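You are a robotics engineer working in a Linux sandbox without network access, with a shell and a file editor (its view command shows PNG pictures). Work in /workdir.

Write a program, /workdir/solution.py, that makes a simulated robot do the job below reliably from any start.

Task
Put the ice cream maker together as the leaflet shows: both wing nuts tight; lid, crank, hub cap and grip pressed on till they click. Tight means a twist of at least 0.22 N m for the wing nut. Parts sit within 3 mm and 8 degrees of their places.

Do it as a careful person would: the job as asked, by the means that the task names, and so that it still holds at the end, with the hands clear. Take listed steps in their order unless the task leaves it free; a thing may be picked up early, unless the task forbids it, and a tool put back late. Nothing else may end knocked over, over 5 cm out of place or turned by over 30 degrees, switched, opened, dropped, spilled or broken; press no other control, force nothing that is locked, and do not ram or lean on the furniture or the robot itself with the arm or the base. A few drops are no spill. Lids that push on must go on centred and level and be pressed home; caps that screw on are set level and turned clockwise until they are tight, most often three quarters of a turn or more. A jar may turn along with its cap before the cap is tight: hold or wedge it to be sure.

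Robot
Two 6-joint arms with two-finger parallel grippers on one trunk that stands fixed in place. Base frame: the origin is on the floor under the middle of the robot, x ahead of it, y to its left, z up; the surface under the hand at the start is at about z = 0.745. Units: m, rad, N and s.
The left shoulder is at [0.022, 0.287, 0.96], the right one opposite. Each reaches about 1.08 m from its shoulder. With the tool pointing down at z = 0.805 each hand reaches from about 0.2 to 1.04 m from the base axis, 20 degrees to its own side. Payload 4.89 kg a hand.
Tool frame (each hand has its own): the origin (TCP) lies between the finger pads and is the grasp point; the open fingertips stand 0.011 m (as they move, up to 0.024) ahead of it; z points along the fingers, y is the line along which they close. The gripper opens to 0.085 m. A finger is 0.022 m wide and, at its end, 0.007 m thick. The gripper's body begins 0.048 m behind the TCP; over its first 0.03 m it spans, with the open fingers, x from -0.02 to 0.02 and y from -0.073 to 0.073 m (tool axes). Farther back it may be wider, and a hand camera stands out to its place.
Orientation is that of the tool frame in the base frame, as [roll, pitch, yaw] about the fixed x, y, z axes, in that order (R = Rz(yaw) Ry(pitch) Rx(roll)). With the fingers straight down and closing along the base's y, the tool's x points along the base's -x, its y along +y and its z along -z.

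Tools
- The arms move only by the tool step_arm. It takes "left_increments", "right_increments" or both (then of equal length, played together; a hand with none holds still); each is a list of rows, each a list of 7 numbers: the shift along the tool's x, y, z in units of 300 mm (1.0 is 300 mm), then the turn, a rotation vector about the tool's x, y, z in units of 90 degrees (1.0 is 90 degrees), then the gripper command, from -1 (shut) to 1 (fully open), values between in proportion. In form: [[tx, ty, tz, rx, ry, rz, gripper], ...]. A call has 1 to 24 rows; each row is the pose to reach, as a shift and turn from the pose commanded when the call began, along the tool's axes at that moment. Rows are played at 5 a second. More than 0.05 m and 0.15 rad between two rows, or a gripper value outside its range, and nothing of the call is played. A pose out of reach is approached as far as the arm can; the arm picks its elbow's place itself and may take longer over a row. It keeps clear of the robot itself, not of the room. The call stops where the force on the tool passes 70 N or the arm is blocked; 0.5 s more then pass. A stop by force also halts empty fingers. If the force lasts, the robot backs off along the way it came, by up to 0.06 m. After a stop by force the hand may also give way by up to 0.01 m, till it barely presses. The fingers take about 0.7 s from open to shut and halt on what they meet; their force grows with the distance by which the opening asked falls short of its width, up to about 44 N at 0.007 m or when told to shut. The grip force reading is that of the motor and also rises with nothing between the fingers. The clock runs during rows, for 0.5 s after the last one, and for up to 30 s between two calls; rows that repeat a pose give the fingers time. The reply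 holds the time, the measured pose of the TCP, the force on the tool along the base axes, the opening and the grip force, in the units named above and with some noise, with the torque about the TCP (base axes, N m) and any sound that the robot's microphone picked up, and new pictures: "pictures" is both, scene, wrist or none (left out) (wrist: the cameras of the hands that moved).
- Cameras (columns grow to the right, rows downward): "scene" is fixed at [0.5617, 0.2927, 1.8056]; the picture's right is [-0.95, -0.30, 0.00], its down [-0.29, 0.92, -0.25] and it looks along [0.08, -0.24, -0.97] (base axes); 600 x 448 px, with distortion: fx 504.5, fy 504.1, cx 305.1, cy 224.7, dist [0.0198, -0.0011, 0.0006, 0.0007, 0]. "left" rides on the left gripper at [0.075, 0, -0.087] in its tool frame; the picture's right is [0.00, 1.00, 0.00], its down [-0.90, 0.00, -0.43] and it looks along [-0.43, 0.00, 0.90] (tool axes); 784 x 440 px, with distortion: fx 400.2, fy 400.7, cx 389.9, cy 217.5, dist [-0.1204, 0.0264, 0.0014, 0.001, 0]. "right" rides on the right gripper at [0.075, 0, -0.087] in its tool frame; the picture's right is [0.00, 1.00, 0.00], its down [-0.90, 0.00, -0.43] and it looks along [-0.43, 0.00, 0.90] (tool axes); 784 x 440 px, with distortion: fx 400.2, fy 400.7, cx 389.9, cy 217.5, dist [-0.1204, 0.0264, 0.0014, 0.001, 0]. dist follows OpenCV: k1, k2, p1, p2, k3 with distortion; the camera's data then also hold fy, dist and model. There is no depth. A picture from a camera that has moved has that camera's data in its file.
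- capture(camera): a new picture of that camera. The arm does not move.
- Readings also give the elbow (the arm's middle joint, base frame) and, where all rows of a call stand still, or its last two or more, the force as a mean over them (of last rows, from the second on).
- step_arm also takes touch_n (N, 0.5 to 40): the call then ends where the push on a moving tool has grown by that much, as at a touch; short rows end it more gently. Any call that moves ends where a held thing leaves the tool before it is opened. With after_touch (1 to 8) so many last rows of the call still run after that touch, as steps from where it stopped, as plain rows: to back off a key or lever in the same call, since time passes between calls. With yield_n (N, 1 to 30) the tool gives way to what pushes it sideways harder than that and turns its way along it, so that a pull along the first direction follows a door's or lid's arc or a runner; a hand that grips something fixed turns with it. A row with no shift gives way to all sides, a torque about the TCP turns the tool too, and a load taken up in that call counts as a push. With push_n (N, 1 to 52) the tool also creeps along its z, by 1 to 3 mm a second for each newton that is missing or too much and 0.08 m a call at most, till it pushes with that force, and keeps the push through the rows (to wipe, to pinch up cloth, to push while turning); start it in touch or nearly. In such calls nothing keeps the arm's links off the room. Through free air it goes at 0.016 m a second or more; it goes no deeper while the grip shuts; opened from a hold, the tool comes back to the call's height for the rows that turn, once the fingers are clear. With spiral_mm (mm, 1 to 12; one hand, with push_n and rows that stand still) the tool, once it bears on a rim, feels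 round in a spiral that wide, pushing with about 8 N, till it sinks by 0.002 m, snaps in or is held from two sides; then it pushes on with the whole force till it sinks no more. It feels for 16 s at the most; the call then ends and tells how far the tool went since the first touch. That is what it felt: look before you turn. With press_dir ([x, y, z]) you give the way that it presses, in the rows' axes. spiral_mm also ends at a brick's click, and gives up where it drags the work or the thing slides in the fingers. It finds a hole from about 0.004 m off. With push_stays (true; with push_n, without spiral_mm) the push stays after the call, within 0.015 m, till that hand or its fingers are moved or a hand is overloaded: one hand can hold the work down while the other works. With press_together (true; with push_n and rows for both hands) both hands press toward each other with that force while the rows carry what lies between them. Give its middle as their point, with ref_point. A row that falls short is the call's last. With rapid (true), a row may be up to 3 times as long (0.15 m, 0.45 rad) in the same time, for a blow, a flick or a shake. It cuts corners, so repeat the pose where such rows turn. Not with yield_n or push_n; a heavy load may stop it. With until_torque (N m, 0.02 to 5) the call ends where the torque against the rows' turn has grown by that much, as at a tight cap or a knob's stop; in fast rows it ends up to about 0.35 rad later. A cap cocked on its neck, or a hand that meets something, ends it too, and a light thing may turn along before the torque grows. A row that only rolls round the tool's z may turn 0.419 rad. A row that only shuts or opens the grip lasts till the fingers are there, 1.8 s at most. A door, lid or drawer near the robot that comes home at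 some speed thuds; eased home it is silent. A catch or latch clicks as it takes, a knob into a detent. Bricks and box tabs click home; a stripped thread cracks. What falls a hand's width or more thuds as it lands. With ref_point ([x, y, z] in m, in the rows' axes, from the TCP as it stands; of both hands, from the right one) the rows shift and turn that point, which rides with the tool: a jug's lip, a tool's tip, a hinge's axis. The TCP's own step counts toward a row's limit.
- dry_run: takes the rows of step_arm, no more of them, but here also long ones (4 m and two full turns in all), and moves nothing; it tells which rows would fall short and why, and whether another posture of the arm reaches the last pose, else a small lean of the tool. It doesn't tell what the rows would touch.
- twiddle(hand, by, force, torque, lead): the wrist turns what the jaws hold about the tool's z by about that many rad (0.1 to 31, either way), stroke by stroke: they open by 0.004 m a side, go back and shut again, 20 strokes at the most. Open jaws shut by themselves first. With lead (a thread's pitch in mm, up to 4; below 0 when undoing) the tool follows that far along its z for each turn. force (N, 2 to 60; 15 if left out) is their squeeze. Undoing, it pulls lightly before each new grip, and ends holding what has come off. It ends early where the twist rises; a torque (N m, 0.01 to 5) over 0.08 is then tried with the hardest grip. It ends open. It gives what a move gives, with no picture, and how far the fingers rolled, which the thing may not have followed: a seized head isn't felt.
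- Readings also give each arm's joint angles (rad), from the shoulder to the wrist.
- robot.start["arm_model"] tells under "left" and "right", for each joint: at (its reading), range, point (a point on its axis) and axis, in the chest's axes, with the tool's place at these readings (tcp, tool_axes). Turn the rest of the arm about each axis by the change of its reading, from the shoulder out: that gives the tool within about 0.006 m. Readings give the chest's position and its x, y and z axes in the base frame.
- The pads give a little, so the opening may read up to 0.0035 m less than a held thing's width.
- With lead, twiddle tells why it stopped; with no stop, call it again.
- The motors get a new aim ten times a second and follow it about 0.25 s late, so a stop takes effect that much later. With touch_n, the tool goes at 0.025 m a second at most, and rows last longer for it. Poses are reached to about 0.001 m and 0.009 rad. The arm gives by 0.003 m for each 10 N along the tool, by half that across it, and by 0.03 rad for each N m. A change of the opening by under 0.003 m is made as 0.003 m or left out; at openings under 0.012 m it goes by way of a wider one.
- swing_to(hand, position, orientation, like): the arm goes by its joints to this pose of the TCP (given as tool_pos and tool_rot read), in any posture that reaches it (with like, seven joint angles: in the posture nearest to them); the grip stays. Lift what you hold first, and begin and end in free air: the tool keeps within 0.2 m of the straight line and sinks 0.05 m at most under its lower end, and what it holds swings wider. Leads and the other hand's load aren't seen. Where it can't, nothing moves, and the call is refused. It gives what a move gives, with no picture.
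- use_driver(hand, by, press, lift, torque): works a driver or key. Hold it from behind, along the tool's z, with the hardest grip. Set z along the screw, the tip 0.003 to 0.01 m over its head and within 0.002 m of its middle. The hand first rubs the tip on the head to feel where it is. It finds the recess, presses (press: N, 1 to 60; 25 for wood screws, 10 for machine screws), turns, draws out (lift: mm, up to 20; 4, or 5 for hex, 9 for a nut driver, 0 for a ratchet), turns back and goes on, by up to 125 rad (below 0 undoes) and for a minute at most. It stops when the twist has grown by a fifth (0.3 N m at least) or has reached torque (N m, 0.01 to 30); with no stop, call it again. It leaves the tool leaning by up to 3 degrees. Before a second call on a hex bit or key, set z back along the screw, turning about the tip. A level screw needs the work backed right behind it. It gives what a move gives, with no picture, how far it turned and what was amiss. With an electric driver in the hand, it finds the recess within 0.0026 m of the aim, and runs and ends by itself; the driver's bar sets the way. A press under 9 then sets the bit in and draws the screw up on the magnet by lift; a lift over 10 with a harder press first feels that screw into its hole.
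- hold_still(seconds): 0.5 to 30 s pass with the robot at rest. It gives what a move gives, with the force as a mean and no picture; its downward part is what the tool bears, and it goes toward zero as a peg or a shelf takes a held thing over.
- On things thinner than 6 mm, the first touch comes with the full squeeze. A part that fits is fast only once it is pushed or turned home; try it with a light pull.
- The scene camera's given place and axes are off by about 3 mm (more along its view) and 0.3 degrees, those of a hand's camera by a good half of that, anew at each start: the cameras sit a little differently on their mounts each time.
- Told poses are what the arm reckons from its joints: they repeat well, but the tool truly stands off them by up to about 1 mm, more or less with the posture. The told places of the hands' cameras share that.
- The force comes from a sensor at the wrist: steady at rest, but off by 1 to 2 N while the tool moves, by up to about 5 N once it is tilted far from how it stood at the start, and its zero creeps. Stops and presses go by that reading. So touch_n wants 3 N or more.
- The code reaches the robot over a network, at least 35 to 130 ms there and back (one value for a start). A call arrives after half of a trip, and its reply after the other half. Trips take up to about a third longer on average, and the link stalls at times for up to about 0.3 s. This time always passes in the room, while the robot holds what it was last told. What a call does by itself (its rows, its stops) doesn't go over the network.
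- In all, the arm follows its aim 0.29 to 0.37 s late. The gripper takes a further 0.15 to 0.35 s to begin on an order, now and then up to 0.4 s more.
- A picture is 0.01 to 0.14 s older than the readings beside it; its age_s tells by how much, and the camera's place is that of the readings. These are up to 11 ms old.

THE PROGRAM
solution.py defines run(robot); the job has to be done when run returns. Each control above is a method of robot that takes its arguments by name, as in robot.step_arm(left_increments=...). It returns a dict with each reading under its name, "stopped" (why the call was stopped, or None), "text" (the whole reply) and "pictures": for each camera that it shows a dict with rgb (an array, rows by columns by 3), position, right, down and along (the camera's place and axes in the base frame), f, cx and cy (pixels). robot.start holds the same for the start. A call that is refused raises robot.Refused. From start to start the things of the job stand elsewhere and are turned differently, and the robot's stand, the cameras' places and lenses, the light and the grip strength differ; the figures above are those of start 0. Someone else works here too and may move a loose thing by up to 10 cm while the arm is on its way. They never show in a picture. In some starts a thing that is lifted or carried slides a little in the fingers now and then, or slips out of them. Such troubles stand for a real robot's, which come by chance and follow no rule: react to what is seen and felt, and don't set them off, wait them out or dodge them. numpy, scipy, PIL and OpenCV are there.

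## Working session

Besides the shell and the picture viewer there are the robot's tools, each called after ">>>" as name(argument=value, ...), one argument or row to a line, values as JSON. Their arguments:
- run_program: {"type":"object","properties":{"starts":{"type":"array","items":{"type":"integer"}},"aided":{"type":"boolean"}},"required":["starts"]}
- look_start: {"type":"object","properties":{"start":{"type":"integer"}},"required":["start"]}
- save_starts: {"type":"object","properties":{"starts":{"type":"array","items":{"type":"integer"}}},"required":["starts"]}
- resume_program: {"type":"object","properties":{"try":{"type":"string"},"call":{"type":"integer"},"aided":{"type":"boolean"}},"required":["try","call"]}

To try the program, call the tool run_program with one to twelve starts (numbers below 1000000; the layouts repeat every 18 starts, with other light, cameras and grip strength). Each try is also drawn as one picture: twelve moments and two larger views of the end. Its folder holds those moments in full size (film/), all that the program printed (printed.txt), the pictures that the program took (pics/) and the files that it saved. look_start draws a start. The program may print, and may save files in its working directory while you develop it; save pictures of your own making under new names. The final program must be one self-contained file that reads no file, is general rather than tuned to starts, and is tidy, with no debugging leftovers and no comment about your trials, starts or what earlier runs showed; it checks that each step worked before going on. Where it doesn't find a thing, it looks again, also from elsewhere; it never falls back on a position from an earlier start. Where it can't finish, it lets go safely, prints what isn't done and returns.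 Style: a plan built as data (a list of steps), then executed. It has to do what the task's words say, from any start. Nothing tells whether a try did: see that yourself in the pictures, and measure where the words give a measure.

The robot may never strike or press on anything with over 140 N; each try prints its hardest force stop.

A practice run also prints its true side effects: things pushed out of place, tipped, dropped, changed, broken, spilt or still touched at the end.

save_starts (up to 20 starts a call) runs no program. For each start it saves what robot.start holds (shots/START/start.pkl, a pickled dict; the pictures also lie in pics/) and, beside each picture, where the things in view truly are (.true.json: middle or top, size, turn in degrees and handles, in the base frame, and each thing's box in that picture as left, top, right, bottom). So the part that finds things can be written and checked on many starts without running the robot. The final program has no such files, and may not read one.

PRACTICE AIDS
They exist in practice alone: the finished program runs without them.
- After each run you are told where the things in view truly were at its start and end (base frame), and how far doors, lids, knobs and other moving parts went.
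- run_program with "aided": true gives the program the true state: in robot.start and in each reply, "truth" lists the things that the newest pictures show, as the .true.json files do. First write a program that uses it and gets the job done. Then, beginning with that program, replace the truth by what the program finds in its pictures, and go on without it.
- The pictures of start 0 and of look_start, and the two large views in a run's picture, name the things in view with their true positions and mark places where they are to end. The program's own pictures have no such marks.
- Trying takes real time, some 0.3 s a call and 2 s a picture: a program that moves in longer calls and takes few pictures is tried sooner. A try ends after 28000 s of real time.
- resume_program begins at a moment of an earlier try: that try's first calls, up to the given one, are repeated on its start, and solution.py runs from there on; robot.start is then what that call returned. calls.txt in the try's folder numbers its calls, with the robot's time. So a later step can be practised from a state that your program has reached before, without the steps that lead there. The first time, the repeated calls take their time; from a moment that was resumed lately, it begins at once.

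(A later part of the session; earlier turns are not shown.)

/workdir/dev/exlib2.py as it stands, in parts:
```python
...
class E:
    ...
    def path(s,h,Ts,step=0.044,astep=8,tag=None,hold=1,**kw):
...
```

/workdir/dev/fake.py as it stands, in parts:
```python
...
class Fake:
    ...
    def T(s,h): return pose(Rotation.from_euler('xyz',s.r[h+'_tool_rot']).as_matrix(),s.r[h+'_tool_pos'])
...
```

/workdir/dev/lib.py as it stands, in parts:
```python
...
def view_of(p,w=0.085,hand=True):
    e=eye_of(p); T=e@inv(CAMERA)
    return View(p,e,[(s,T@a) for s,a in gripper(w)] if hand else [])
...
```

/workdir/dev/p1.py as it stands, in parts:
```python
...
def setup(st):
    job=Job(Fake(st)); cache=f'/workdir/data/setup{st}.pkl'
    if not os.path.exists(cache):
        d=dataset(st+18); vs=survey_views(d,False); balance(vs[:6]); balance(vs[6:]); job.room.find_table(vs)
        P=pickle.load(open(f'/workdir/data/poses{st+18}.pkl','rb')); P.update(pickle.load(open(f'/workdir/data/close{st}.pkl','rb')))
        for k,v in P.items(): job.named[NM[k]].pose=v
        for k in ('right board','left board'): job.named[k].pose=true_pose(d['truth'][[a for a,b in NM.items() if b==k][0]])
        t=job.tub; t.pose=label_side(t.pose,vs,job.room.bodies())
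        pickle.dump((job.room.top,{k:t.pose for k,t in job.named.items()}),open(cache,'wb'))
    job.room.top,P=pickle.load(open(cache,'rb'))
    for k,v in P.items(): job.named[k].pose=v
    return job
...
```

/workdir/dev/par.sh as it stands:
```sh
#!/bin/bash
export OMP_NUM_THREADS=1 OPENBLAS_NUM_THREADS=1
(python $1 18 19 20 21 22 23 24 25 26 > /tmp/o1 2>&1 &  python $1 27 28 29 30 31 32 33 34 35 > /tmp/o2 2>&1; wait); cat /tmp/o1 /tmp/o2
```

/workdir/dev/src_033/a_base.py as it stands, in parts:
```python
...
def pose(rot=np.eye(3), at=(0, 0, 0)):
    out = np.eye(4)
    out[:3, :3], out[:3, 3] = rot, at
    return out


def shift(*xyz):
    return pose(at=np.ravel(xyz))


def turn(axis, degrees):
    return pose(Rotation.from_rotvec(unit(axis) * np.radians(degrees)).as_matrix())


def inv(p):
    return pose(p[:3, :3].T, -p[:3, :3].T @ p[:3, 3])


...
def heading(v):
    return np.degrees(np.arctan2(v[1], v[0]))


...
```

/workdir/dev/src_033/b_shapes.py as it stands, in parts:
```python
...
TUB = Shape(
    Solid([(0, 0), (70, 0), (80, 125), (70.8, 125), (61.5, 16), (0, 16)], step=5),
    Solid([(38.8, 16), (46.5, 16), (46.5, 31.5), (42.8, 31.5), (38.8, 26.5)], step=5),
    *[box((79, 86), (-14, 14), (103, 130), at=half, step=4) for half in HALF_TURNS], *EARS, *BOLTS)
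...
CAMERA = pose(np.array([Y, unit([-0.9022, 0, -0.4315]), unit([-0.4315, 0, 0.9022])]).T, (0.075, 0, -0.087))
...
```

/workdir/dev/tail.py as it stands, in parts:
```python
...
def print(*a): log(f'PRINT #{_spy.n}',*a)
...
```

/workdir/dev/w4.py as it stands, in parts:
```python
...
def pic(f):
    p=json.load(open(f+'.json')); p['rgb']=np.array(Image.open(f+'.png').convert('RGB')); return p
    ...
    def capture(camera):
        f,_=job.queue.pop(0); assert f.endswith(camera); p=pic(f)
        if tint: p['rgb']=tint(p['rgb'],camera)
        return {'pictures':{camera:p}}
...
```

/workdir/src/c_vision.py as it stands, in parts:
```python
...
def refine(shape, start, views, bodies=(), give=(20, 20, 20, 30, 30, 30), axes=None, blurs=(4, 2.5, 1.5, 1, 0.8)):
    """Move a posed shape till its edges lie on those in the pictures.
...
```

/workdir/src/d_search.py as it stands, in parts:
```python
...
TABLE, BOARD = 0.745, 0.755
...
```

```bash
cd /workdir && time dev/par.sh dev/p1.py > /tmp/p1.out 2>&1; wc -l /tmp/p1.out; grep -E '!!|Error|Trace' /tmp/p1.out | head; cut -c1-160 /tmp/p1.out | head -20; md5sum solution.py
```

```text
36 /tmp/p1.out
Traceback (most recent call last):
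TypeError: 'NoneType' object is not subscriptable
Traceback (most recent call last):
TypeError: 'NoneType' object is not subscriptable
Traceback (most recent call last):
  File "/workdir/dev/p1.py", line 49, in <module>
    try: job.fit(step)
         ~~~~~~~^^^^^^
  File "/workdir/src/g_job.py", line 602, in fit
    hand, hold = self.prepare(step, threaded)
                 ~~~~~~~~~~~~^^^^^^^^^^^^^^^^
  File "/workdir/src/g_job.py", line 402, in prepare
    thing.pose = thing.pose @ turn(Z, heading(thing.pose[2, :2]))
                                              ~~~~~~~~~~^^^^^^^
TypeError: 'NoneType' object is not subscriptable
Traceback (most recent call last):
  File "/workdir/dev/p1.py", line 49, in <module>
    try: job.fit(step)
         ~~~~~~~^^^^^^
  File "/workdir/src/g_job.py", line 602, in fit
    hand, hold = self.prepare(step, threaded)
                 ~~~~~~~~~~~~^^^^^^^^^^^^^^^^
  File "/workdir/src/g_job.py", line 404, in prepare
    choice = not awkward and self.hold_to_fit(step, thing.pinches[1:] if threaded else thing.pinches[:1])
2fadbf884be474a254b40727760137ca  solution.py
real	1m48.035s
user	2m41.816s
sys	0m0.897s
```

```bash
cd /workdir && sed -i "s/    job=Job(Fake(st)); cache=/    job=Job(Fake(st)); job.stale=False; cache=/" dev/p1.py && time dev/par.sh dev/p1.py > /tmp/p1.out 2>&1; wc -l /tmp/p1.out; grep -E '!!|Error|Trace' /tmp/p1.out | head; cut -c1-130 /tmp/p1.out | head -20; md5sum solution.py
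```

```text
18 /tmp/p1.out
0 11s t=588 . . . . . . . rcra(92>12 L50>43 o24 c7) . . . .
1 10s t=567 . . . . . . . . . . .
2 14s t=635 . . . . . . . . rcra(90>12 L50>41 o24 c7) . rcap(89>25 L40>24 o24 c21) . . .
3 11s t=586 . . . . . . . rcra(90>12 L50>42 o24 c6) . . rgri(87>0 L42>47 o24 c8) .
4 13s t=643 . . . . . . lnut(90>25 L0>65 o24 c32) lnut(25>0 L12>14 o24 c2) . . . rgri(87>0 L20>67 o24 c9) .
5 9s t=572 . . . . . . . . . . .
6 15s t=637 . . . . . lnut(129>129 L10>10 o24 c33) lnut(129>25 L60>44 o24 c24) . . . . . rgri(112>0 L60>52 o24 c9) .
7 18s t=669 . . . . lbus(179>179 L0>0 o24 c61) lbus(179>90 L40>49 o24 c35) lbus(90>0 L40>50 o24 c5) . . . rnut(37>0 L22>15 o24 c2)
8 14s t=672 . . . . . . . lcra(95>12 L51>46 o24 c6) . lcap(179>90 L60>29 o24 c38) rcap(90>25 L40>25 o24 c18) . . .
9 15s t=701 . ldas(99>99 L30>30 o24 c66) ldas(99>0 L33>70 o24 c9) . . lbri(19>25 L20>21 o24 c29) lbri(25>0 L25>1 o24 c4) . . . . .
10 9s t=556 . . . . . . . . . rgri(88>0 L40>48 o24 c7) .
11 15s t=659 . . . rbri(13>0 L20>22 o24 c19) . . . lnut(0>0 L10>10 o24 c7) . rcra(90>12 L50>42 o24 c6) . . . .
12 11s t=581 . . . . . . . . . . .
13 20s t=635 . . . . . rnut(43>0 L23>61 o24 c7) . drag[ 0. 60.] rnut(90>25 L0>65 o24 c30) . . . . . .
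14 12s t=625 . . . . . . rnut(128>25 L50>53 o24 c24) rnut(25>0 L10>15 o24 c1) . rcra(90>12 L50>41 o24 c6) . . . .
15 12s t=616 . . . . . . . . rcra(91>12 L50>42 o24 c7) . . rgri(84>0 L33>54 o24 c7) .
16 13s t=653 . . . . lbus(61>0 L13>60 o24 c8) . . . rnut(39>0 L30>9 o24 c3) . rcra(92>12 L50>43 o24 c7) . . . .
17 11s t=585 . . . . . rnut(21>0 L31>50 o24 c8) . . . . . .
2fadbf884be474a254b40727760137ca  solution.py
real	1m57.042s
user	3m48.353s
sys	0m2.021s
```

>>> run_program(
  starts=[2024,2028,2031,2032,2033,3006,3008],
  aided=false,
)

```text
start 2024: the program ran to its end; ended at 1500 s after 768 calls; force stops 0; side effects: none; picture: runs/036_start2024/film.png
truly, at the start (base frame, m): ice cream maker tub middle [0.733, 0.045, 0.826], turned -88.0 degrees; cream can middle [0.75, 0.45, 0.807], turned -81.0 degrees; dasher middle [0.838, 0.276, 0.841], turned 90.0 degrees; freezer bridge middle [0.86, -0.18, 0.764], turned -53.0 degrees; shaft bushing middle [0.63, 0.279, 0.765], turned 3.0 degrees; cream can lid middle [0.594, 0.399, 0.767], turned -22.0 degrees; wing nut middle [0.636, -0.256, 0.765], turned 123.0 degrees; wing nut middle [0.699, -0.239, 0.765], turned 154.0 degrees; freezer crank middle [0.58, -0.156, 0.763], turned -25.0 degrees; hub cap middle [0.548, -0.326, 0.754], turned -93.0 degrees; crank grip middle [0.718, -0.425, 0.758], turned 53.0 degrees; second ice cream maker parts board middle [0.72, -0.24, 0.759], turned -90.0 degrees; first ice cream maker parts board middle [0.731, 0.374, 0.756], turned -77.0 degrees
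truly, at the end (base frame, m): ice cream maker tub middle [0.734, 0.046, 0.826], turned -89.0 degrees; cream can middle [0.733, 0.047, 0.813], turned -115.0 degrees; freezer bridge middle [0.733, 0.047, 0.891], turned 91.0 degrees; shaft bushing middle [0.733, 0.047, 0.895], turned -19.0 degrees; cream can lid middle [0.733, 0.047, 0.87], turned -55.0 degrees; wing nut middle [0.734, -0.048, 0.907], turned -176.0 degrees; wing nut middle [0.733, 0.14, 0.907], turned -163.0 degrees; freezer crank middle [0.734, 0.015, 0.929], turned -90.0 degrees; hub cap middle [0.733, 0.047, 0.937], turned 146.0 degrees; crank grip middle [0.734, -0.019, 0.953], turned 44.0 degrees; first ice cream maker parts board middle [0.731, 0.374, 0.756], turned -77.0 degrees
can: in its place
dasher: in its place
lid: clicked home
bridge: in its place
bushing: in its place
bridge: in its place
first wing nut: tight at 0.35 N m
second wing nut: tight at 0.37 N m
crank: the crank slipped out of the fingers
crank: clicked home
hub cap: clicked home
grip: clicked home
The ice cream maker is put together.

start 2028: the program ran to its end; ended at 1605 s after 869 calls; force stops 0; side effects: none; picture: runs/036_start2028/film.png
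truly, at the start (base frame, m): ice cream maker tub middle [0.663, 0.098, 0.826], turned 113.0 degrees; cream can middle [0.74, 0.46, 0.807], turned -90.0 degrees; dasher middle [0.764, 0.298, 0.841], turned -139.0 degrees; freezer bridge middle [0.77, -0.19, 0.769], turned -90.0 degrees; shaft bushing middle [0.819, 0.46, 0.755], turned -69.0 degrees; cream can lid middle [0.623, 0.418, 0.767], turned 83.0 degrees; wing nut middle [0.662, -0.075, 0.765], turned -158.0 degrees; wing nut middle [0.645, -0.145, 0.765], turned 154.0 degrees; freezer crank middle [0.59, -0.138, 0.777], turned -90.0 degrees; hub cap middle [0.825, -0.234, 0.754], turned -64.0 degrees; crank grip middle [0.559, -0.253, 0.768], turned 37.0 degrees; second ice cream maker parts board middle [0.67, -0.19, 0.759], turned -90.0 degrees; first ice cream maker parts board middle [0.67, 0.39, 0.756], turned -90.0 degrees
truly, at the end (base frame, m): ice cream maker tub middle [0.664, 0.098, 0.826], turned 112.0 degrees; cream can middle [0.664, 0.098, 0.813], turned -126.0 degrees; freezer bridge middle [0.664, 0.099, 0.891], turned -68.0 degrees; shaft bushing middle [0.664, 0.099, 0.895], turned -106.0 degrees; cream can lid middle [0.664, 0.098, 0.87], turned 44.0 degrees; wing nut middle [0.628, 0.185, 0.907], turned 162.0 degrees; wing nut middle [0.699, 0.01, 0.907], turned -174.0 degrees; freezer crank middle [0.652, 0.128, 0.929], turned 112.0 degrees; hub cap middle [0.664, 0.099, 0.937], turned -30.0 degrees; crank grip middle [0.64, 0.16, 0.953], turned -26.0 degrees; first ice cream maker parts board middle [0.67, 0.39, 0.756], turned -90.0 degrees
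can: the can slipped out of the fingers
can: in its place
dasher: in its place
lid: the lid slipped out of the fingers
lid: clicked home
bridge: in its place
bushing: in its place
bridge: in its place
first wing nut: the fingers didn't close on the first wing nut as they should
first wing nut: tight at 0.40 N m
second wing nut: tight at 0.40 N m
crank: clicked home
hub cap: clicked home
grip: the grip slipped out of the fingers
grip: the grip slipped out of the fingers
grip: clicked home
The ice cream maker is put together.

start 2031: the program ran to its end; ended at 1712 s after 842 calls; force stops 0; side effects: none; picture: runs/036_start2031/film.png
truly, at the start (base frame, m): ice cream maker tub middle [0.614, 0.085, 0.826], turned -95.0 degrees; cream can middle [0.709, 0.413, 0.807], turned 98.0 degrees; dasher middle [0.738, 0.304, 0.841], turned 58.0 degrees; freezer bridge middle [0.733, -0.155, 0.769], turned 78.0 degrees; shaft bushing middle [0.769, 0.506, 0.755], turned 95.0 degrees; cream can lid middle [0.505, 0.485, 0.767], turned -125.0 degrees; wing nut middle [0.626, -0.071, 0.765], turned -89.0 degrees; wing nut middle [0.567, -0.208, 0.765], turned 43.0 degrees; freezer crank middle [0.472, -0.157, 0.762], turned 46.0 degrees; hub cap middle [0.587, -0.304, 0.764], turned -25.0 degrees; crank grip middle [0.71, -0.344, 0.758], turned -75.0 degrees; second ice cream maker parts board middle [0.62, -0.19, 0.759], turned -90.0 degrees; first ice cream maker parts board middle [0.619, 0.426, 0.756], turned -91.0 degrees; ice cream maker leaflet middle [0.969, 0.191, 0.878], turned -82.0 degrees
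truly, at the end (base frame, m): ice cream maker tub middle [0.623, 0.131, 0.826], turned -98.0 degrees; cream can middle [0.624, 0.132, 0.813], turned 58.0 degrees; dasher middle [0.624, 0.131, 0.851], turned 71.0 degrees; freezer bridge middle [0.624, 0.132, 0.891], turned 82.0 degrees; shaft bushing middle [0.623, 0.131, 0.895], turned 11.0 degrees; cream can lid middle [0.624, 0.132, 0.87], turned 177.0 degrees; wing nut middle [0.636, 0.224, 0.907], turned -146.0 degrees; wing nut middle [0.61, 0.038, 0.907], turned 9.0 degrees; freezer crank middle [0.619, 0.099, 0.929], turned -98.0 degrees; hub cap middle [0.624, 0.131, 0.937], turned 10.0 degrees; crank grip middle [0.615, 0.066, 0.953], turned 43.0 degrees; first ice cream maker parts board middle [0.619, 0.426, 0.756], turned -91.0 degrees
can: the can slipped out of the fingers
can: in its place
dasher: in its place
lid: clicked home
bridge: in its place
bushing: the bushing slipped out of the fingers
bushing: in its place
bridge: in its place
first wing nut: tight at 0.37 N m
second wing nut: the second wing nut slipped out of the fingers
second wing nut: tight at 0.43 N m
crank: clicked home
hub cap: clicked home
grip: clicked home
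The ice cream maker is put together.

start 2032: the program ran to its end; ended at 1732 s after 901 calls; force stops 0; side effects: none; picture: runs/036_start2032/film.png
truly, at the start (base frame, m): ice cream maker tub middle [0.79, -0.05, 0.826], turned -90.0 degrees; cream can middle [0.759, 0.349, 0.807], turned 12.0 degrees; dasher middle [0.787, 0.129, 0.841], turned -121.0 degrees; freezer bridge middle [0.875, -0.317, 0.769], turned -86.0 degrees; shaft bushing middle [0.929, 0.365, 0.757], turned 61.0 degrees; cream can lid middle [0.634, 0.328, 0.767], turned -116.0 degrees; wing nut middle [0.782, -0.213, 0.765], turned -110.0 degrees; wing nut middle [0.624, -0.325, 0.759], turned -3.0 degrees; freezer crank middle [0.656, -0.208, 0.764], turned -100.0 degrees; hub cap middle [0.816, -0.497, 0.754], turned 131.0 degrees; crank grip middle [0.729, -0.355, 0.768], turned 104.0 degrees; second ice cream maker parts board middle [0.775, -0.325, 0.759], turned -86.0 degrees
truly, at the end (base frame, m): ice cream maker tub middle [0.79, -0.051, 0.826], turned -92.0 degrees; cream can middle [0.791, -0.051, 0.813], turned -34.0 degrees; freezer bridge middle [0.789, -0.051, 0.891], turned 88.0 degrees; shaft bushing middle [0.789, -0.051, 0.895], turned 147.0 degrees; cream can lid middle [0.791, -0.051, 0.87], turned -144.0 degrees; wing nut middle [0.787, -0.145, 0.907], turned -180.0 degrees; wing nut middle [0.793, 0.043, 0.907], turned 14.0 degrees; freezer crank middle [0.789, -0.083, 0.929], turned -91.0 degrees; hub cap middle [0.79, -0.051, 0.937], turned 156.0 degrees; crank grip middle [0.789, -0.117, 0.953], turned 46.0 degrees
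can: in its place
dasher: the dasher slipped out of the fingers
dasher: in its place
lid: clicked home
bridge: in its place
bushing: the bushing slipped out of the fingers
bushing: in its place
bridge: in its place
first wing nut: tight at 0.37 N m
second wing nut: tight at 0.37 N m
crank: clicked home
hub cap: the hub cap slipped out of the fingers
hub cap: the hub cap slipped out of the fingers
hub cap: clicked home
grip: clicked home
The ice cream maker is put together.

start 2033: the program ran to its end; ended at 1631 s after 871 calls; force stops 0; side effects: none; picture: runs/036_start2033/film.png
truly, at the start (base frame, m): ice cream maker tub middle [0.767, 0.016, 0.826], turned -88.0 degrees; cream can middle [0.907, 0.334, 0.807], turned 98.0 degrees; dasher middle [0.778, 0.197, 0.841], turned -30.0 degrees; freezer bridge middle [0.851, -0.291, 0.769], turned -90.0 degrees; shaft bushing middle [0.67, 0.204, 0.765], turned 176.0 degrees; cream can lid middle [0.668, 0.359, 0.767], turned 50.0 degrees; wing nut middle [0.784, -0.143, 0.757], turned 121.0 degrees; wing nut middle [0.62, -0.216, 0.765], turned 53.0 degrees; freezer crank middle [0.671, -0.239, 0.777], turned -90.0 degrees; hub cap middle [0.934, -0.34, 0.754], turned 129.0 degrees; crank grip middle [0.755, -0.376, 0.768], turned 93.0 degrees; first ice cream maker parts board middle [0.778, 0.298, 0.756], turned -95.0 degrees; second ice cream maker parts board middle [0.751, -0.291, 0.759], turned -90.0 degrees
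truly, at the end (base frame, m): ice cream maker tub middle [0.765, 0.021, 0.826], turned -88.0 degrees; cream can middle [0.766, 0.022, 0.813], turned 72.0 degrees; freezer bridge middle [0.766, 0.022, 0.891], turned 92.0 degrees; shaft bushing middle [0.766, 0.022, 0.895], turned 164.0 degrees; cream can lid middle [0.766, 0.022, 0.871], turned 24.0 degrees; wing nut middle [0.762, 0.115, 0.907], turned -164.0 degrees; wing nut middle [0.768, -0.073, 0.907], turned 3.0 degrees; freezer crank middle [0.768, -0.01, 0.929], turned -87.0 degrees; hub cap middle [0.766, 0.022, 0.937], turned -7.0 degrees; crank grip middle [0.77, -0.044, 0.953], turned 36.0 degrees
can: in its place
dasher: in its place
lid: clicked home
bridge: in its place
bushing: in its place
bridge: in its place
first wing nut: tight at 0.42 N m
second wing nut: the second wing nut slipped out of the fingers
second wing nut: tight at 0.36 N m
crank: clicked home
hub cap: the hub cap slipped out of the fingers
hub cap: clicked home
grip: the grip slipped out of the fingers
grip: clicked home
The ice cream maker is put together.

start 3006: the program ran to its end; ended at 1233 s after 645 calls; force stops 0; side effects: none; picture: runs/036_start3006/film.png
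truly, at the start (base frame, m): ice cream maker tub middle [0.7, 0.015, 0.826], turned 178.0 degrees; cream can middle [0.854, 0.365, 0.807], turned 26.0 degrees; dasher middle [0.78, 0.175, 0.841], turned 124.0 degrees; freezer bridge middle [0.816, -0.248, 0.766], turned 168.0 degrees; shaft bushing middle [0.638, 0.221, 0.765], turned -131.0 degrees; cream can lid middle [0.639, 0.345, 0.767], turned 5.0 degrees; wing nut middle [0.753, -0.146, 0.765], turned -55.0 degrees; wing nut middle [0.592, -0.146, 0.765], turned 120.0 degrees; freezer crank middle [0.574, -0.219, 0.763], turned -14.0 degrees; hub cap middle [0.589, -0.352, 0.764], turned -22.0 degrees; crank grip middle [0.653, -0.323, 0.768], turned -130.0 degrees; second ice cream maker parts board middle [0.716, -0.275, 0.759], turned -91.0 degrees; first ice cream maker parts board middle [0.741, 0.28, 0.756], turned -90.0 degrees
truly, at the end (base frame, m): ice cream maker tub middle [0.702, 0.013, 0.826], turned 175.0 degrees; cream can middle [0.702, 0.012, 0.813], turned -5.0 degrees; dasher middle [0.703, 0.013, 0.851], turned 174.0 degrees; freezer bridge middle [0.701, 0.012, 0.891], turned 175.0 degrees; shaft bushing middle [0.702, 0.013, 0.895], turned -140.0 degrees; cream can lid middle [0.702, 0.012, 0.87], turned -15.0 degrees; wing nut middle [0.608, 0.022, 0.907], turned -171.0 degrees; wing nut middle [0.795, 0.004, 0.907], turned -169.0 degrees; freezer crank middle [0.671, 0.016, 0.929], turned 175.0 degrees; hub cap middle [0.703, 0.013, 0.937], turned 16.0 degrees; crank grip middle [0.637, 0.019, 0.953], turned -8.0 degrees
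can: in its place
dasher: in its place
lid: clicked home
bridge: in its place
bushing: in its place
bridge: in its place
first wing nut: tight at 0.42 N m
second wing nut: tight at 0.37 N m
crank: clicked home
hub cap: clicked home
grip: clicked home
The ice cream maker is put together.

start 3008: the program ran to its end; ended at 1415 s after 736 calls; force stops 0; side effects: none; picture: runs/036_start3008/film.png
truly, at the start (base frame, m): ice cream maker tub middle [0.767, 0.004, 0.826], turned -111.0 degrees; cream can middle [0.755, 0.349, 0.807], turned 38.0 degrees; dasher middle [0.815, 0.226, 0.841], turned 68.0 degrees; freezer bridge middle [0.845, -0.292, 0.769], turned -92.0 degrees; shaft bushing middle [0.694, 0.202, 0.765], turned -80.0 degrees; cream can lid middle [0.626, 0.359, 0.766], turned -47.0 degrees; wing nut middle [0.73, -0.164, 0.765], turned 167.0 degrees; wing nut middle [0.681, -0.185, 0.765], turned -104.0 degrees; freezer crank middle [0.594, -0.227, 0.762], turned -40.0 degrees; hub cap middle [0.691, -0.435, 0.758], turned -55.0 degrees; crank grip middle [0.662, -0.312, 0.768], turned 79.0 degrees; first ice cream maker parts board middle [0.77, 0.29, 0.756], turned -90.0 degrees
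truly, at the end (base frame, m): ice cream maker tub middle [0.768, 0.003, 0.826], turned -112.0 degrees; cream can middle [0.768, 0.004, 0.813], turned 9.0 degrees; freezer bridge middle [0.767, 0.003, 0.891], turned -112.0 degrees; shaft bushing middle [0.768, 0.003, 0.895], turned -97.0 degrees; cream can lid middle [0.768, 0.004, 0.87], turned -69.0 degrees; wing nut middle [0.733, -0.084, 0.907], turned 176.0 degrees; wing nut middle [0.803, 0.09, 0.907], turned 145.0 degrees; freezer crank middle [0.757, -0.026, 0.929], turned -111.0 degrees; hub cap middle [0.768, 0.004, 0.937], turned 29.0 degrees; crank grip middle [0.745, -0.058, 0.953], turned 87.0 degrees
can: in its place
dasher: in its place
lid: clicked home
bridge: in its place
bushing: in its place
bridge: in its place
first wing nut: the first wing nut slipped out of the fingers
first wing nut: tight at 0.35 N m
second wing nut: tight at 0.37 N m
crank: clicked home
hub cap: clicked home
grip: clicked home
The ice cream maker is put together.
```

View /workdir/runs/036_start2031/film.png

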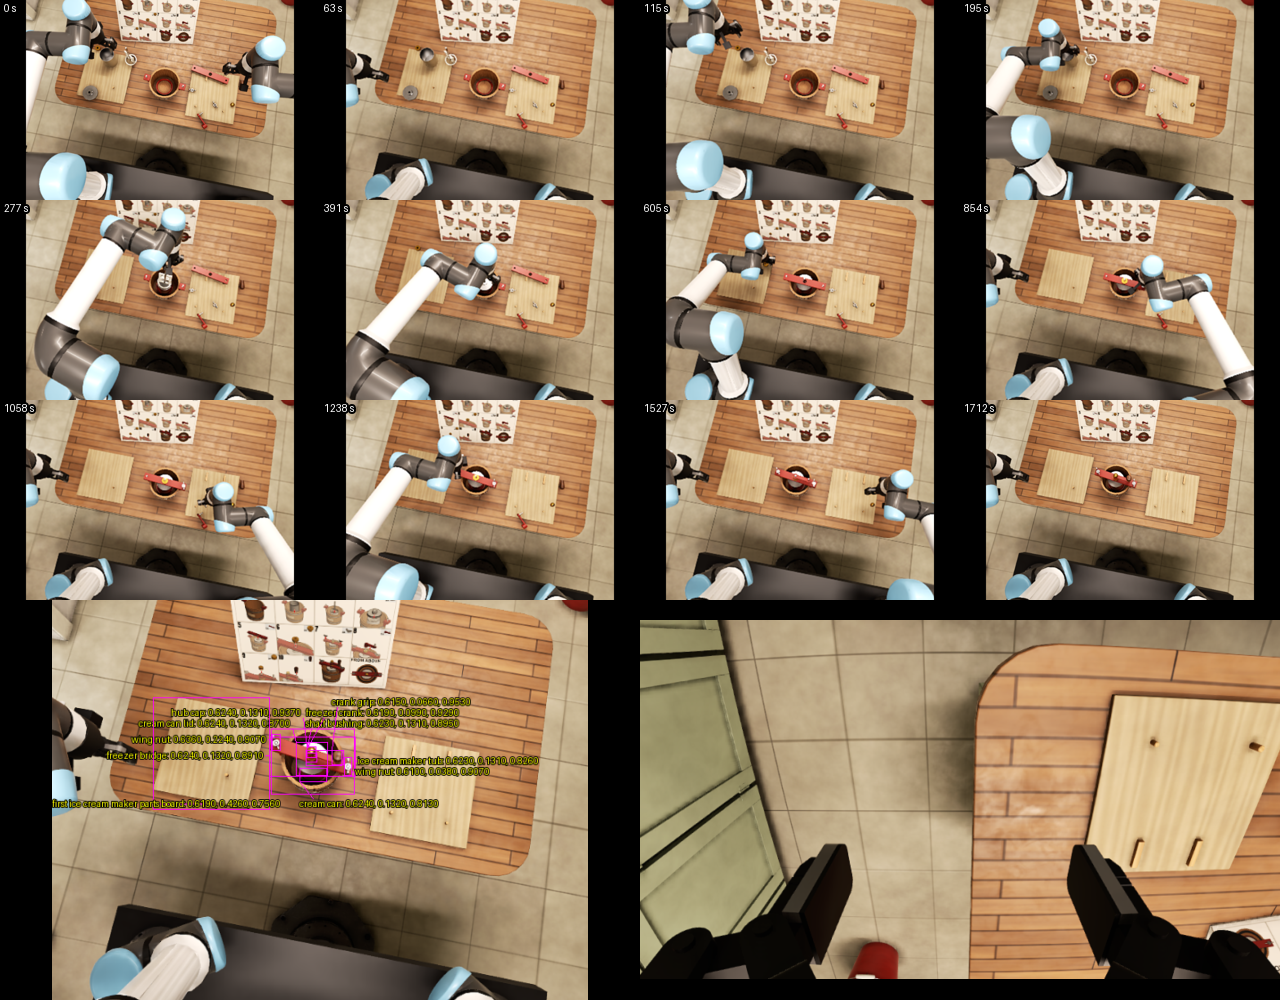

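```bash
cd /workdir && cat dev/last.py && python - <<'EOF'
from PIL import Image, ImageDraw
import glob,os
fs=sorted([f for f in glob.glob('runs/036_start2031/pics/*.png') if '/000_' not in f],key=lambda f:int(os.path.basename(f).split('_')[0]))
print([os.path.basename(f)[:-4] for f in fs[:50]])
pick=fs[12:36]; W,H=392,220
im=Image.new('RGB',(4*W,6*H))
for i,f in enumerate(pick):
    p=Image.open(f).convert('RGB').resize((W,H)); ImageDraw.Draw(p).text((4,4),os.path.basename(f),fill=(0,255,255)); im.paste(p,(i%4*W,i//4*H))
im.save('v/a.png')
EOF
sed -n 26,90p runs/036_start2031/calls.txt | awk '{printf "%s:%s:%s ", $1,$2,substr($4,1,1)}'
```

```text
"""the last close-up of each try of a run, side by side"""
import sys,glob,os,cv2,numpy as np
ims=[]
for d in sorted(glob.glob(f'/workdir/runs/{sys.argv[1]}_start*')):
    fs=sorted([f for f in glob.glob(d+'/pics/*.png') if 'scene' not in f],key=lambda f:int(os.path.basename(f).split('_')[0]))
    im=cv2.resize(cv2.imread(fs[-1]),(523,293),interpolation=cv2.INTER_AREA); cv2.putText(im,d.split('start')[-1],(6,22),0,0.7,(0,255,255),2); ims.append(im)
while len(ims)%3: ims.append(0*ims[0])
cv2.imwrite('/workdir/v/last.png',np.vstack([np.hstack(ims[i:i+3]) for i in range(0,len(ims),3)]))
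['003_left', '006_left', '008_left', '011_left', '013_left', '015_left', '019_right', '021_right', '024_right', '026_right', '029_right', '031_right', '035_left', '038_left', '040_left', '043_left', '045_left', '048_left', '051_left', '062_left', '065_left', '067_left', '069_left', '072_left', '074_left', '078_right', '080_right', '082_right', '085_right', '087_right', '089_right', '093_left', '096_left', '098_left', '100_left', '103_left', '105_left', '107_left', '116_left', '128_left', '130_left', '133_left', '135_left', '137_left', '140_left', '142_left', '144_left', '147_left', '154_left', '169_left']
26:31.2:c 27:62.8:s 28:67.6:s 29:67.8:c 30:71.7:s 31:71.8:c 32:74.5:s 33:74.6:c 34:78.7:s 35:78.8:c 36:82.3:s 37:82.4:c 38:84.5:s 39:84.6:c 40:90.1:s 41:90.3:c 42:93.1:s 43:94.7:s 44:96.9:s 45:98.6:s 46:100.4:s 47:102.4:s 48:104.0:s 49:106.6:s 50:106.8:c 51:108.7:s 52:108.8:c 53:110.6:s 54:110.8:c 55:113.2:s 56:113.3:c 57:115.2:s 58:115.3:c 59:117.2:s 60:117.3:c 61:119.4:s 62:122.4:s 63:122.5:c 64:124.4:s 65:124.5:c 66:126.4:s 67:126.5:c 68:128.9:s 69:129.0:c 70:130.8:s 71:131.0:c 72:132.8:s 73:133.0:c 74:165.0:s 75:169.7:s 76:169.8:c 77:173.7:s 78:173.8:c 79:176.4:s 80:176.6:c 81:180.6:s 82:180.7:c 83:184.2:s 84:184.3:c 85:186.4:s 86:186.5:c 87:192.0:s 88:192.1:c 89:195.0:s 90:196.6:s 
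```

View /workdir/v/a.png

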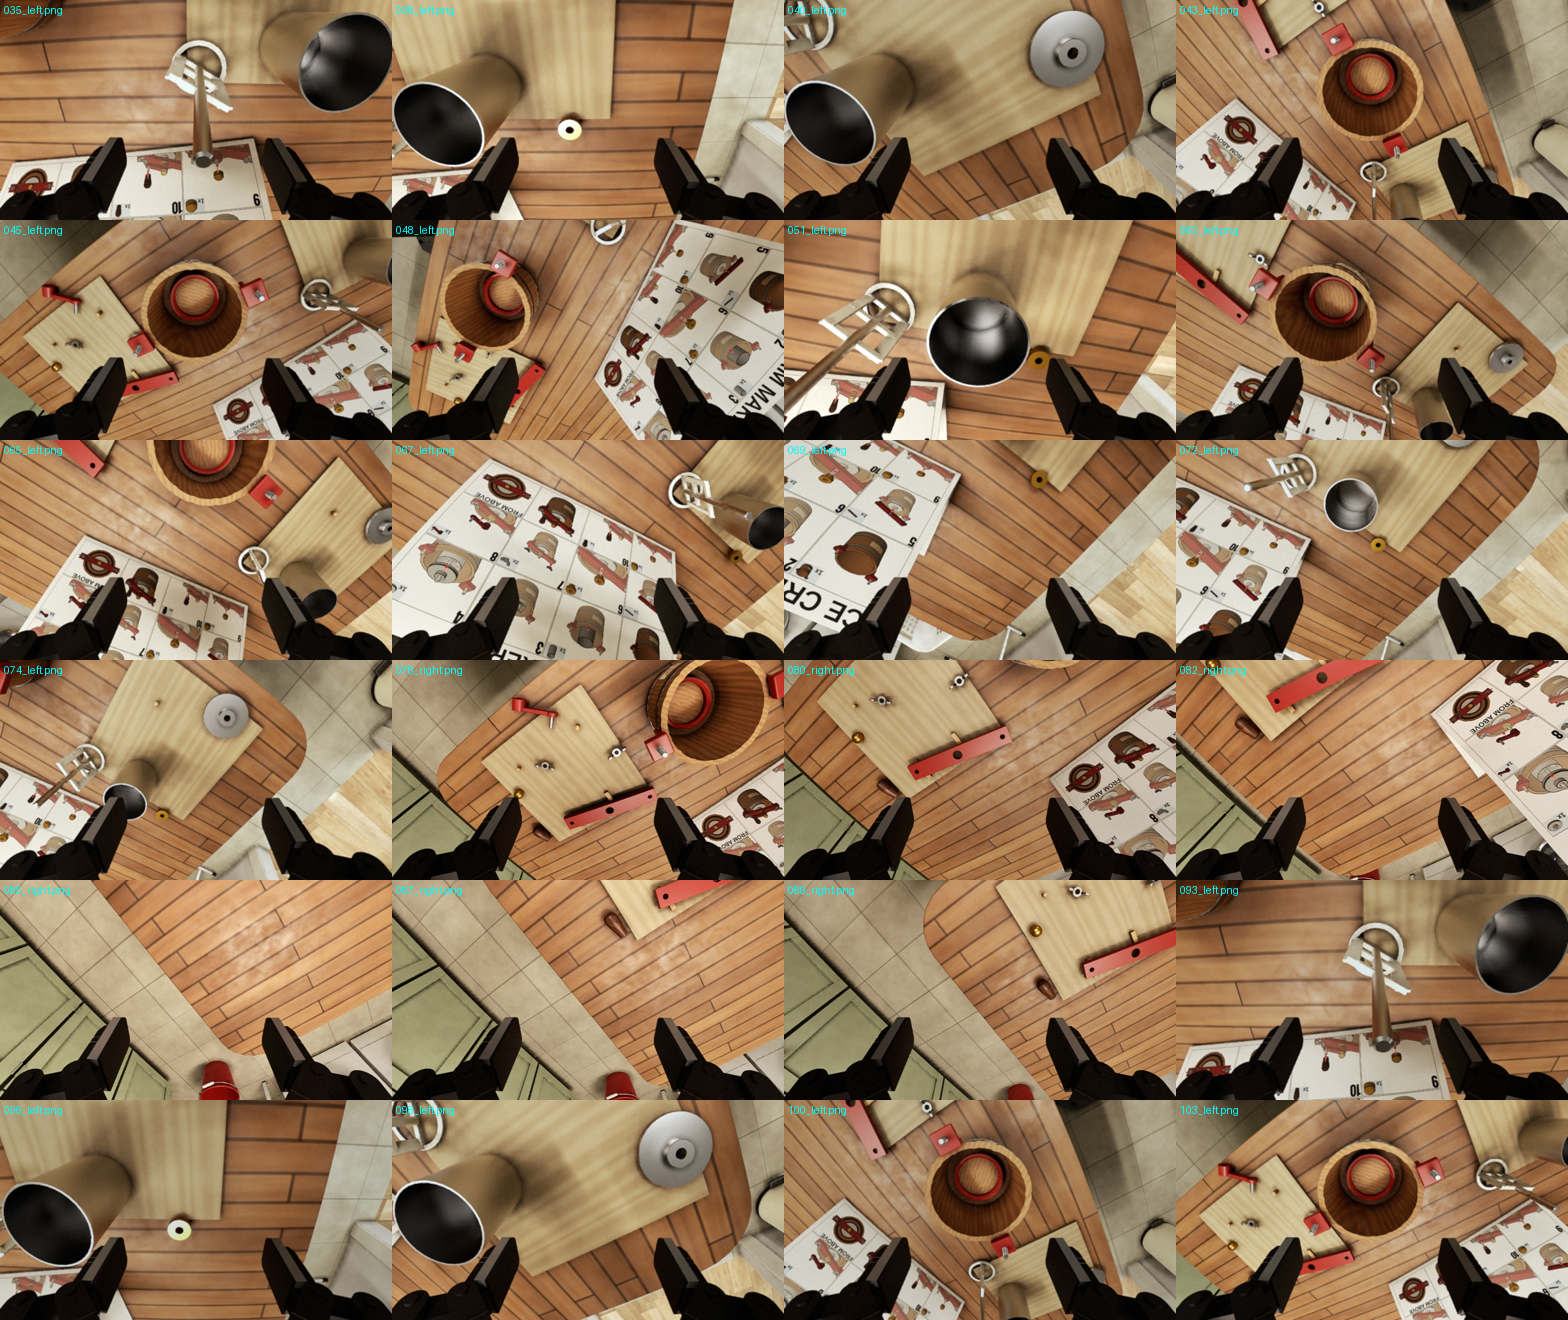

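```bash
cd /workdir/dev && cat > tubtrack.py <<'EOF'
"""where the tub is in the pictures of a try"""
from w4 import *
d=sys.argv[1]; a=[float(x) for x in sys.argv[2:5]]; b=[float(x) for x in sys.argv[5:8]]; t0,t1=map(float,sys.argv[8:10])
calls=[l.split() for l in open(d+'/calls.txt')]; caps=[(int(c[0]),float(c[1])) for c in calls if c[3]=='capture']
fs=sorted([f[:-4] for f in glob.glob(d+'/pics/*.png') if '/000_' not in f],key=lambda f:int(os.path.basename(f).split('_')[0]))
ims=[]
for (n,t),f in zip(caps,fs):
    if t0<t<t1:
        v=view_of(pic(f)); fits=[refine(TUB,shift(*(np.array(a[:2])*(1-k)+np.array(b[:2])*k),TABLE)@turn(Z,a[2]*(1-k)+b[2]*k),[v],[],(6,6,1,.003,.003,3)) for k in np.linspace(0,1,6)]
        best=max(fits,key=lambda f:f.share); T=v.eye@inv(CAMERA)
        print(n,t,os.path.basename(f),'tool',np.round(T[:3,3],3),'tub',np.round(best.pose[:2,3],3),f'{heading(best.pose[:3,0]):.0f} share={best.share:.2f} seen={best.seen[0]:.2f}' if best.seen[0]>0.2 else '-')
EOF
python tubtrack.py ../runs/036_start2031 0.614 0.085 -95 0.623 0.131 -98 840 1420; awk '$2>1050 && $2<1400 {printf "%s:%s:%s ", $1,$2,substr($4,1,1)}' ../runs/036_start2031/calls.txt; ls ../runs/036_start2031/film
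```

```text
495 1029.4 544_right tool [ 0.676 -0.067  0.958] tub [0.616 0.083] -95 share=0.36 seen=0.71
497 1031.4 546_right tool [0.57  0.074 0.957] tub [0.615 0.084] -95 share=0.38 seen=0.97
499 1037.5 548_right tool [ 0.62  -0.226  0.82 ] tub [0.614 0.085] -
501 1039.7 550_right tool [ 0.491 -0.087  0.819] tub [0.614 0.08 ] -
503 1041.7 552_right tool [ 0.655 -0.138  0.819] tub [0.615 0.081] -
505 1046.5 554_right tool [0.7   0.132 0.958] tub [0.615 0.084] -95 share=0.36 seen=0.49
507 1048.2 556_right tool [0.657 0.213 0.99 ] tub [0.614 0.084] -95 share=0.27 seen=0.34
509 1050.4 558_right tool [0.574 0.251 0.957] tub [0.614 0.084] -95 share=0.35 seen=0.41
512 1058.1 562_right tool [ 0.564 -0.154  0.832] tub [0.616 0.082] -
519 1073.9 569_right tool [0.623 0.176 0.95 ] tub [0.615 0.083] -95 share=0.41 seen=0.62
543 1124.1 594_left tool [0.675 0.249 0.96 ] tub [0.623 0.13 ] -98 share=0.37 seen=0.86
545 1126.8 596_left tool [0.605 0.088 0.96 ] tub [0.623 0.13 ] -98 share=0.40 seen=0.97
547 1130.8 598_left tool [0.54 0.12 1.05] tub [0.624 0.129] -98 share=0.40 seen=1.00
549 1132.7 600_left tool [0.7   0.121 1.05 ] tub [0.623 0.13 ] -99 share=0.35 seen=0.70
551 1134.8 602_left tool [0.861 0.16  1.05 ] tub [0.614 0.085] -
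553 1137.4 604_left tool [0.858 0.44  1.051] tub [0.614 0.085] -
555 1139.3 606_left tool [0.701 0.439 1.05 ] tub [0.614 0.085] -
557 1141.3 608_left tool [0.541 0.44  1.05 ] tub [0.623 0.13 ] -97 share=0.37 seen=0.32
560 1146.6 611_right tool [ 0.541 -0.08   1.049] tub [0.625 0.131] -98 share=0.37 seen=0.65
562 1148.5 613_right tool [ 0.701 -0.08   1.051] tub [0.615 0.084] -
564 1150.5 615_right tool [ 0.841 -0.126  1.05 ] tub [0.614 0.085] -
566 1152.9 617_right tool [ 0.861 -0.4    1.049] tub [0.614 0.085] -
568 1154.8 619_right tool [ 0.7   -0.399  1.05 ] tub [0.614 0.085] -
570 1156.8 621_right tool [ 0.54  -0.4    1.049] tub [0.614 0.085] -
573 1174.6 625_left tool [0.682 0.299 0.96 ] tub [0.623 0.129] -97 share=0.42 seen=0.73
575 1177.2 627_left tool [0.624 0.134 0.96 ] tub [0.623 0.13 ] -98 share=0.35 seen=1.00
577 1182.1 629_left tool [0.708 0.17  0.959] tub [0.623 0.13 ] -98 share=0.29 seen=0.51
579 1184.9 631_left tool [0.682 0.207 0.993] tub [0.623 0.13 ] -98 share=0.28 seen=0.92
581 1187.7 633_left tool [0.725 0.222 0.958] tub [0.623 0.13 ] -98 share=0.39 seen=0.75
584 1194.3 636_left tool [0.637 0.223 0.986] tub [0.623 0.13 ] -100 share=0.38 seen=0.88
664 1389.2 719_left tool [0.682 0.3   0.958] tub [0.622 0.131] -98 share=0.42 seen=0.73
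666 1391.8 721_left tool [0.626 0.135 0.959] tub [0.623 0.131] -98 share=0.36 seen=1.00
669 1400.7 724_right tool [ 0.524 -0.241  0.841] tub [0.614 0.085] -
671 1402.4 726_right tool [ 0.495 -0.131  0.882] tub [0.621 0.13 ] -
673 1404.8 728_right tool [ 0.405 -0.061  0.84 ] tub [0.614 0.085] -
676 1412.5 731_right tool [ 0.538 -0.181  0.817] tub [0.625 0.132] -
508:1050.2:s 509:1050.4:c 510:1053.0:s 511:1058.0:s 512:1058.1:c 513:1060.9:s 514:1062.5:s 515:1064.1:s 516:1065.9:s 517:1070.2:s 518:1073.8:s 519:1073.9:c 520:1075.3:s 521:1076.5:s 522:1077.6:s 523:1080.5:s 524:1081.6:s 525:1082.9:s 526:1084.1:s 527:1086.1:s 528:1088.0:s 529:1092.6:s 530:1093.8:s 531:1096.4:s 532:1098.0:s 533:1101.4:s 534:1102.6:s 535:1103.8:s 536:1106.0:s 537:1110.6:s 538:1112.2:s 539:1114.2:s 540:1115.6:s 541:1120.0:s 542:1124.0:s 543:1124.1:c 544:1126.6:s 545:1126.8:c 546:1130.6:s 547:1130.8:c 548:1132.6:s 549:1132.7:c 550:1134.7:s 551:1134.8:c 552:1137.2:s 553:1137.4:c 554:1139.2:s 555:1139.3:c 556:1141.1:s 557:1141.3:c 558:1143.3:s 559:1146.4:s 560:1146.6:c 561:1148.4:s 562:1148.5:c 563:1150.3:s 564:1150.5:c 565:1152.8:s 566:1152.9:c 567:1154.7:s 568:1154.8:c 569:1156.7:s 570:1156.8:c 571:1170.9:s 572:1174.5:s 573:1174.6:c 574:1177.1:s 575:1177.2:c 576:1182.0:s 577:1182.1:c 578:1184.8:s 579:1184.9:c 580:1187.5:s 581:1187.7:c 582:1192.0:s 583:1194.2:s 584:1194.3:c 585:1197.2:s 586:1198.8:s 587:1201.2:s 588:1203.3:s 589:1208.3:s 590:1209.9:s 591:1211.5:s 592:1214.1:s 593:1216.3:s 594:1220.1:s 595:1221.3:s 596:1224.5:s 597:1225.7:s 598:1227.0:s 599:1229.7:s 600:1230.8:s 601:1233.1:s 602:1238.2:s 603:1241.4:s 604:1243.7:s 605:1246.3:s 606:1247.5:s 607:1249.5:s 608:1252.9:s 609:1255.0:s 610:1259.8:s 611:1262.3:s 612:1264.9:s 613:1266.1:s 614:1268.3:s 615:1272.9:s 616:1277.0:s 617:1279.3:s 618:1281.9:s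 619:1283.1:s 620:1284.3:s 621:1286.6:s 622:1290.0:s 623:1293.6:s 624:1294.9:s 625:1297.6:s 626:1299.6:s 627:1303.0:s 628:1307.1:s 629:1309.5:s 630:1312.1:s 631:1314.3:s 632:1317.8:s 633:1321.8:s 634:1324.1:s 635:1326.7:s 636:1327.9:s 637:1330.1:s 638:1333.5:s 639:1337.1:s 640:1338.5:s 641:1341.1:s 642:1343.4:s 643:1348.0:s 644:1352.1:s 645:1354.6:s 646:1357.2:s 647:1358.3:s 648:1359.5:s 649:1361.8:s 650:1365.2:s 651:1368.3:s 652:1369.7:s 653:1372.3:s 654:1374.3:s 655:1377.0:s 656:1378.4:s 657:1379.8:s 658:1381.2:s 659:1382.5:s 660:1383.9:s 661:1385.6:s 662:1386.9:s 663:1389.0:s 664:1389.2:c 665:1391.7:s 666:1391.8:c 667:1396.2:s 00_0s.png
01_63s.png
02_115s.png
03_195s.png
04_277s.png
05_391s.png
06_605s.png
07_854s.png
08_1058s.png
09_1238s.png
10_1527s.png
11_1712s.png
```

```bash
cd /workdir && cp solution.py dev/solution_036.py && cat > solution.py <<'EOF'
def run(robot):
    s = robot.start
    print({k: s[k] for k in ("time_s", "right_tool_pos", "right_tool_rot", "right_ft_force", "right_ft_torque",
                             "right_gripper_width", "right_finger_force", "stopped")}, s.get("heard"))
    robot.capture(camera="right")
    robot.capture(camera="scene")
EOF
```

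```text
(no output)
```

>>> resume_program(
  try="036_start2031",
  call=536,
)

```text
start 2031: the program ran to its end; ended at 1106 s after 2 calls; force stops 0; side effects: ic nut1 is still touched; picture: runs/037_start2031/film.png
truly, at the start (base frame, m): ice cream maker tub middle [0.614, 0.085, 0.826], turned -95.0 degrees; cream can middle [0.709, 0.413, 0.807], turned 98.0 degrees; dasher middle [0.738, 0.304, 0.841], turned 58.0 degrees; freezer bridge middle [0.733, -0.155, 0.769], turned 78.0 degrees; shaft bushing middle [0.769, 0.506, 0.755], turned 95.0 degrees; cream can lid middle [0.505, 0.485, 0.767], turned -125.0 degrees; wing nut middle [0.626, -0.071, 0.765], turned -89.0 degrees; wing nut middle [0.567, -0.208, 0.765], turned 43.0 degrees; freezer crank middle [0.472, -0.157, 0.762], turned 46.0 degrees; hub cap middle [0.587, -0.304, 0.764], turned -25.0 degrees; crank grip middle [0.71, -0.344, 0.758], turned -75.0 degrees; second ice cream maker parts board middle [0.62, -0.19, 0.759], turned -90.0 degrees; first ice cream maker parts board middle [0.619, 0.426, 0.756], turned -91.0 degrees; ice cream maker leaflet middle [0.969, 0.191, 0.878], turned -82.0 degrees
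truly, at the end (base frame, m): ice cream maker tub middle [0.614, 0.083, 0.826], turned -95.0 degrees; cream can middle [0.616, 0.083, 0.813], turned 63.0 degrees; dasher middle [0.615, 0.084, 0.851], turned 83.0 degrees; freezer bridge middle [0.614, 0.084, 0.891], turned 85.0 degrees; shaft bushing middle [0.615, 0.084, 0.895], turned 53.0 degrees; cream can lid middle [0.616, 0.083, 0.87], turned -178.0 degrees; wing nut middle [0.623, 0.176, 0.914], turned 89.0 degrees; wing nut middle [0.606, -0.011, 0.907], turned 12.0 degrees; freezer crank middle [0.472, -0.157, 0.762], turned 46.0 degrees; hub cap middle [0.587, -0.304, 0.764], turned -25.0 degrees; crank grip middle [0.71, -0.344, 0.758], turned -75.0 degrees; first ice cream maker parts board middle [0.619, 0.426, 0.756], turned -91.0 degrees; ice cream maker leaflet middle [0.969, 0.191, 0.878], turned -82.0 degrees; second ice cream maker parts board middle [0.62, -0.19, 0.759], turned -90.0 degrees
{'time_s': 1106.0, 'right_tool_pos': [0.6238, 0.1759, 0.9361], 'right_tool_rot': [-3.14, -0.002, -0.401], 'right_ft_force': [-1.2, -0.2, -0.2], 'right_ft_torque': [0.09, -0.15, -0.03], 'right_gripper_width': 0.0417, 'right_finger_force': 40.8, 'stopped': None} None
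```

>>> resume_program(
  try="036_start2031",
  call=537,
)

```text
start 2031: the program ran to its end; ended at 1111 s after 2 calls; force stops 0; side effects: ic nut1 is still touched; picture: runs/038_start2031/film.png
truly, at the start (base frame, m): ice cream maker tub middle [0.614, 0.085, 0.826], turned -95.0 degrees; cream can middle [0.709, 0.413, 0.807], turned 98.0 degrees; dasher middle [0.738, 0.304, 0.841], turned 58.0 degrees; freezer bridge middle [0.733, -0.155, 0.769], turned 78.0 degrees; shaft bushing middle [0.769, 0.506, 0.755], turned 95.0 degrees; cream can lid middle [0.505, 0.485, 0.767], turned -125.0 degrees; wing nut middle [0.626, -0.071, 0.765], turned -89.0 degrees; wing nut middle [0.567, -0.208, 0.765], turned 43.0 degrees; freezer crank middle [0.472, -0.157, 0.762], turned 46.0 degrees; hub cap middle [0.587, -0.304, 0.764], turned -25.0 degrees; crank grip middle [0.71, -0.344, 0.758], turned -75.0 degrees; second ice cream maker parts board middle [0.62, -0.19, 0.759], turned -90.0 degrees; first ice cream maker parts board middle [0.619, 0.426, 0.756], turned -91.0 degrees; ice cream maker leaflet middle [0.969, 0.191, 0.878], turned -82.0 degrees
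truly, at the end (base frame, m): ice cream maker tub middle [0.614, 0.085, 0.826], turned -96.0 degrees; cream can middle [0.614, 0.086, 0.813], turned 61.0 degrees; dasher middle [0.614, 0.086, 0.851], turned 78.0 degrees; freezer bridge middle [0.614, 0.086, 0.891], turned 84.0 degrees; shaft bushing middle [0.614, 0.087, 0.895], turned 15.0 degrees; cream can lid middle [0.614, 0.086, 0.87], turned -180.0 degrees; wing nut middle [0.624, 0.179, 0.914], turned 40.0 degrees; wing nut middle [0.603, -0.008, 0.907], turned 11.0 degrees; freezer crank middle [0.472, -0.157, 0.762], turned 46.0 degrees; hub cap middle [0.587, -0.304, 0.764], turned -25.0 degrees; crank grip middle [0.71, -0.344, 0.758], turned -75.0 degrees; first ice cream maker parts board middle [0.619, 0.426, 0.756], turned -91.0 degrees; ice cream maker leaflet middle [0.969, 0.191, 0.878], turned -82.0 degrees; second ice cream maker parts board middle [0.62, -0.19, 0.759], turned -90.0 degrees
{'time_s': 1110.6, 'right_tool_pos': [0.6227, 0.1761, 0.935], 'right_tool_rot': [3.141, -0.002, -2.059], 'right_ft_force': [-5.1, -2.1, 2.8], 'right_ft_torque': [0.13, -0.19, 0.04], 'right_gripper_width': 0.0168, 'right_finger_force': 40.4, 'stopped': None} None
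```

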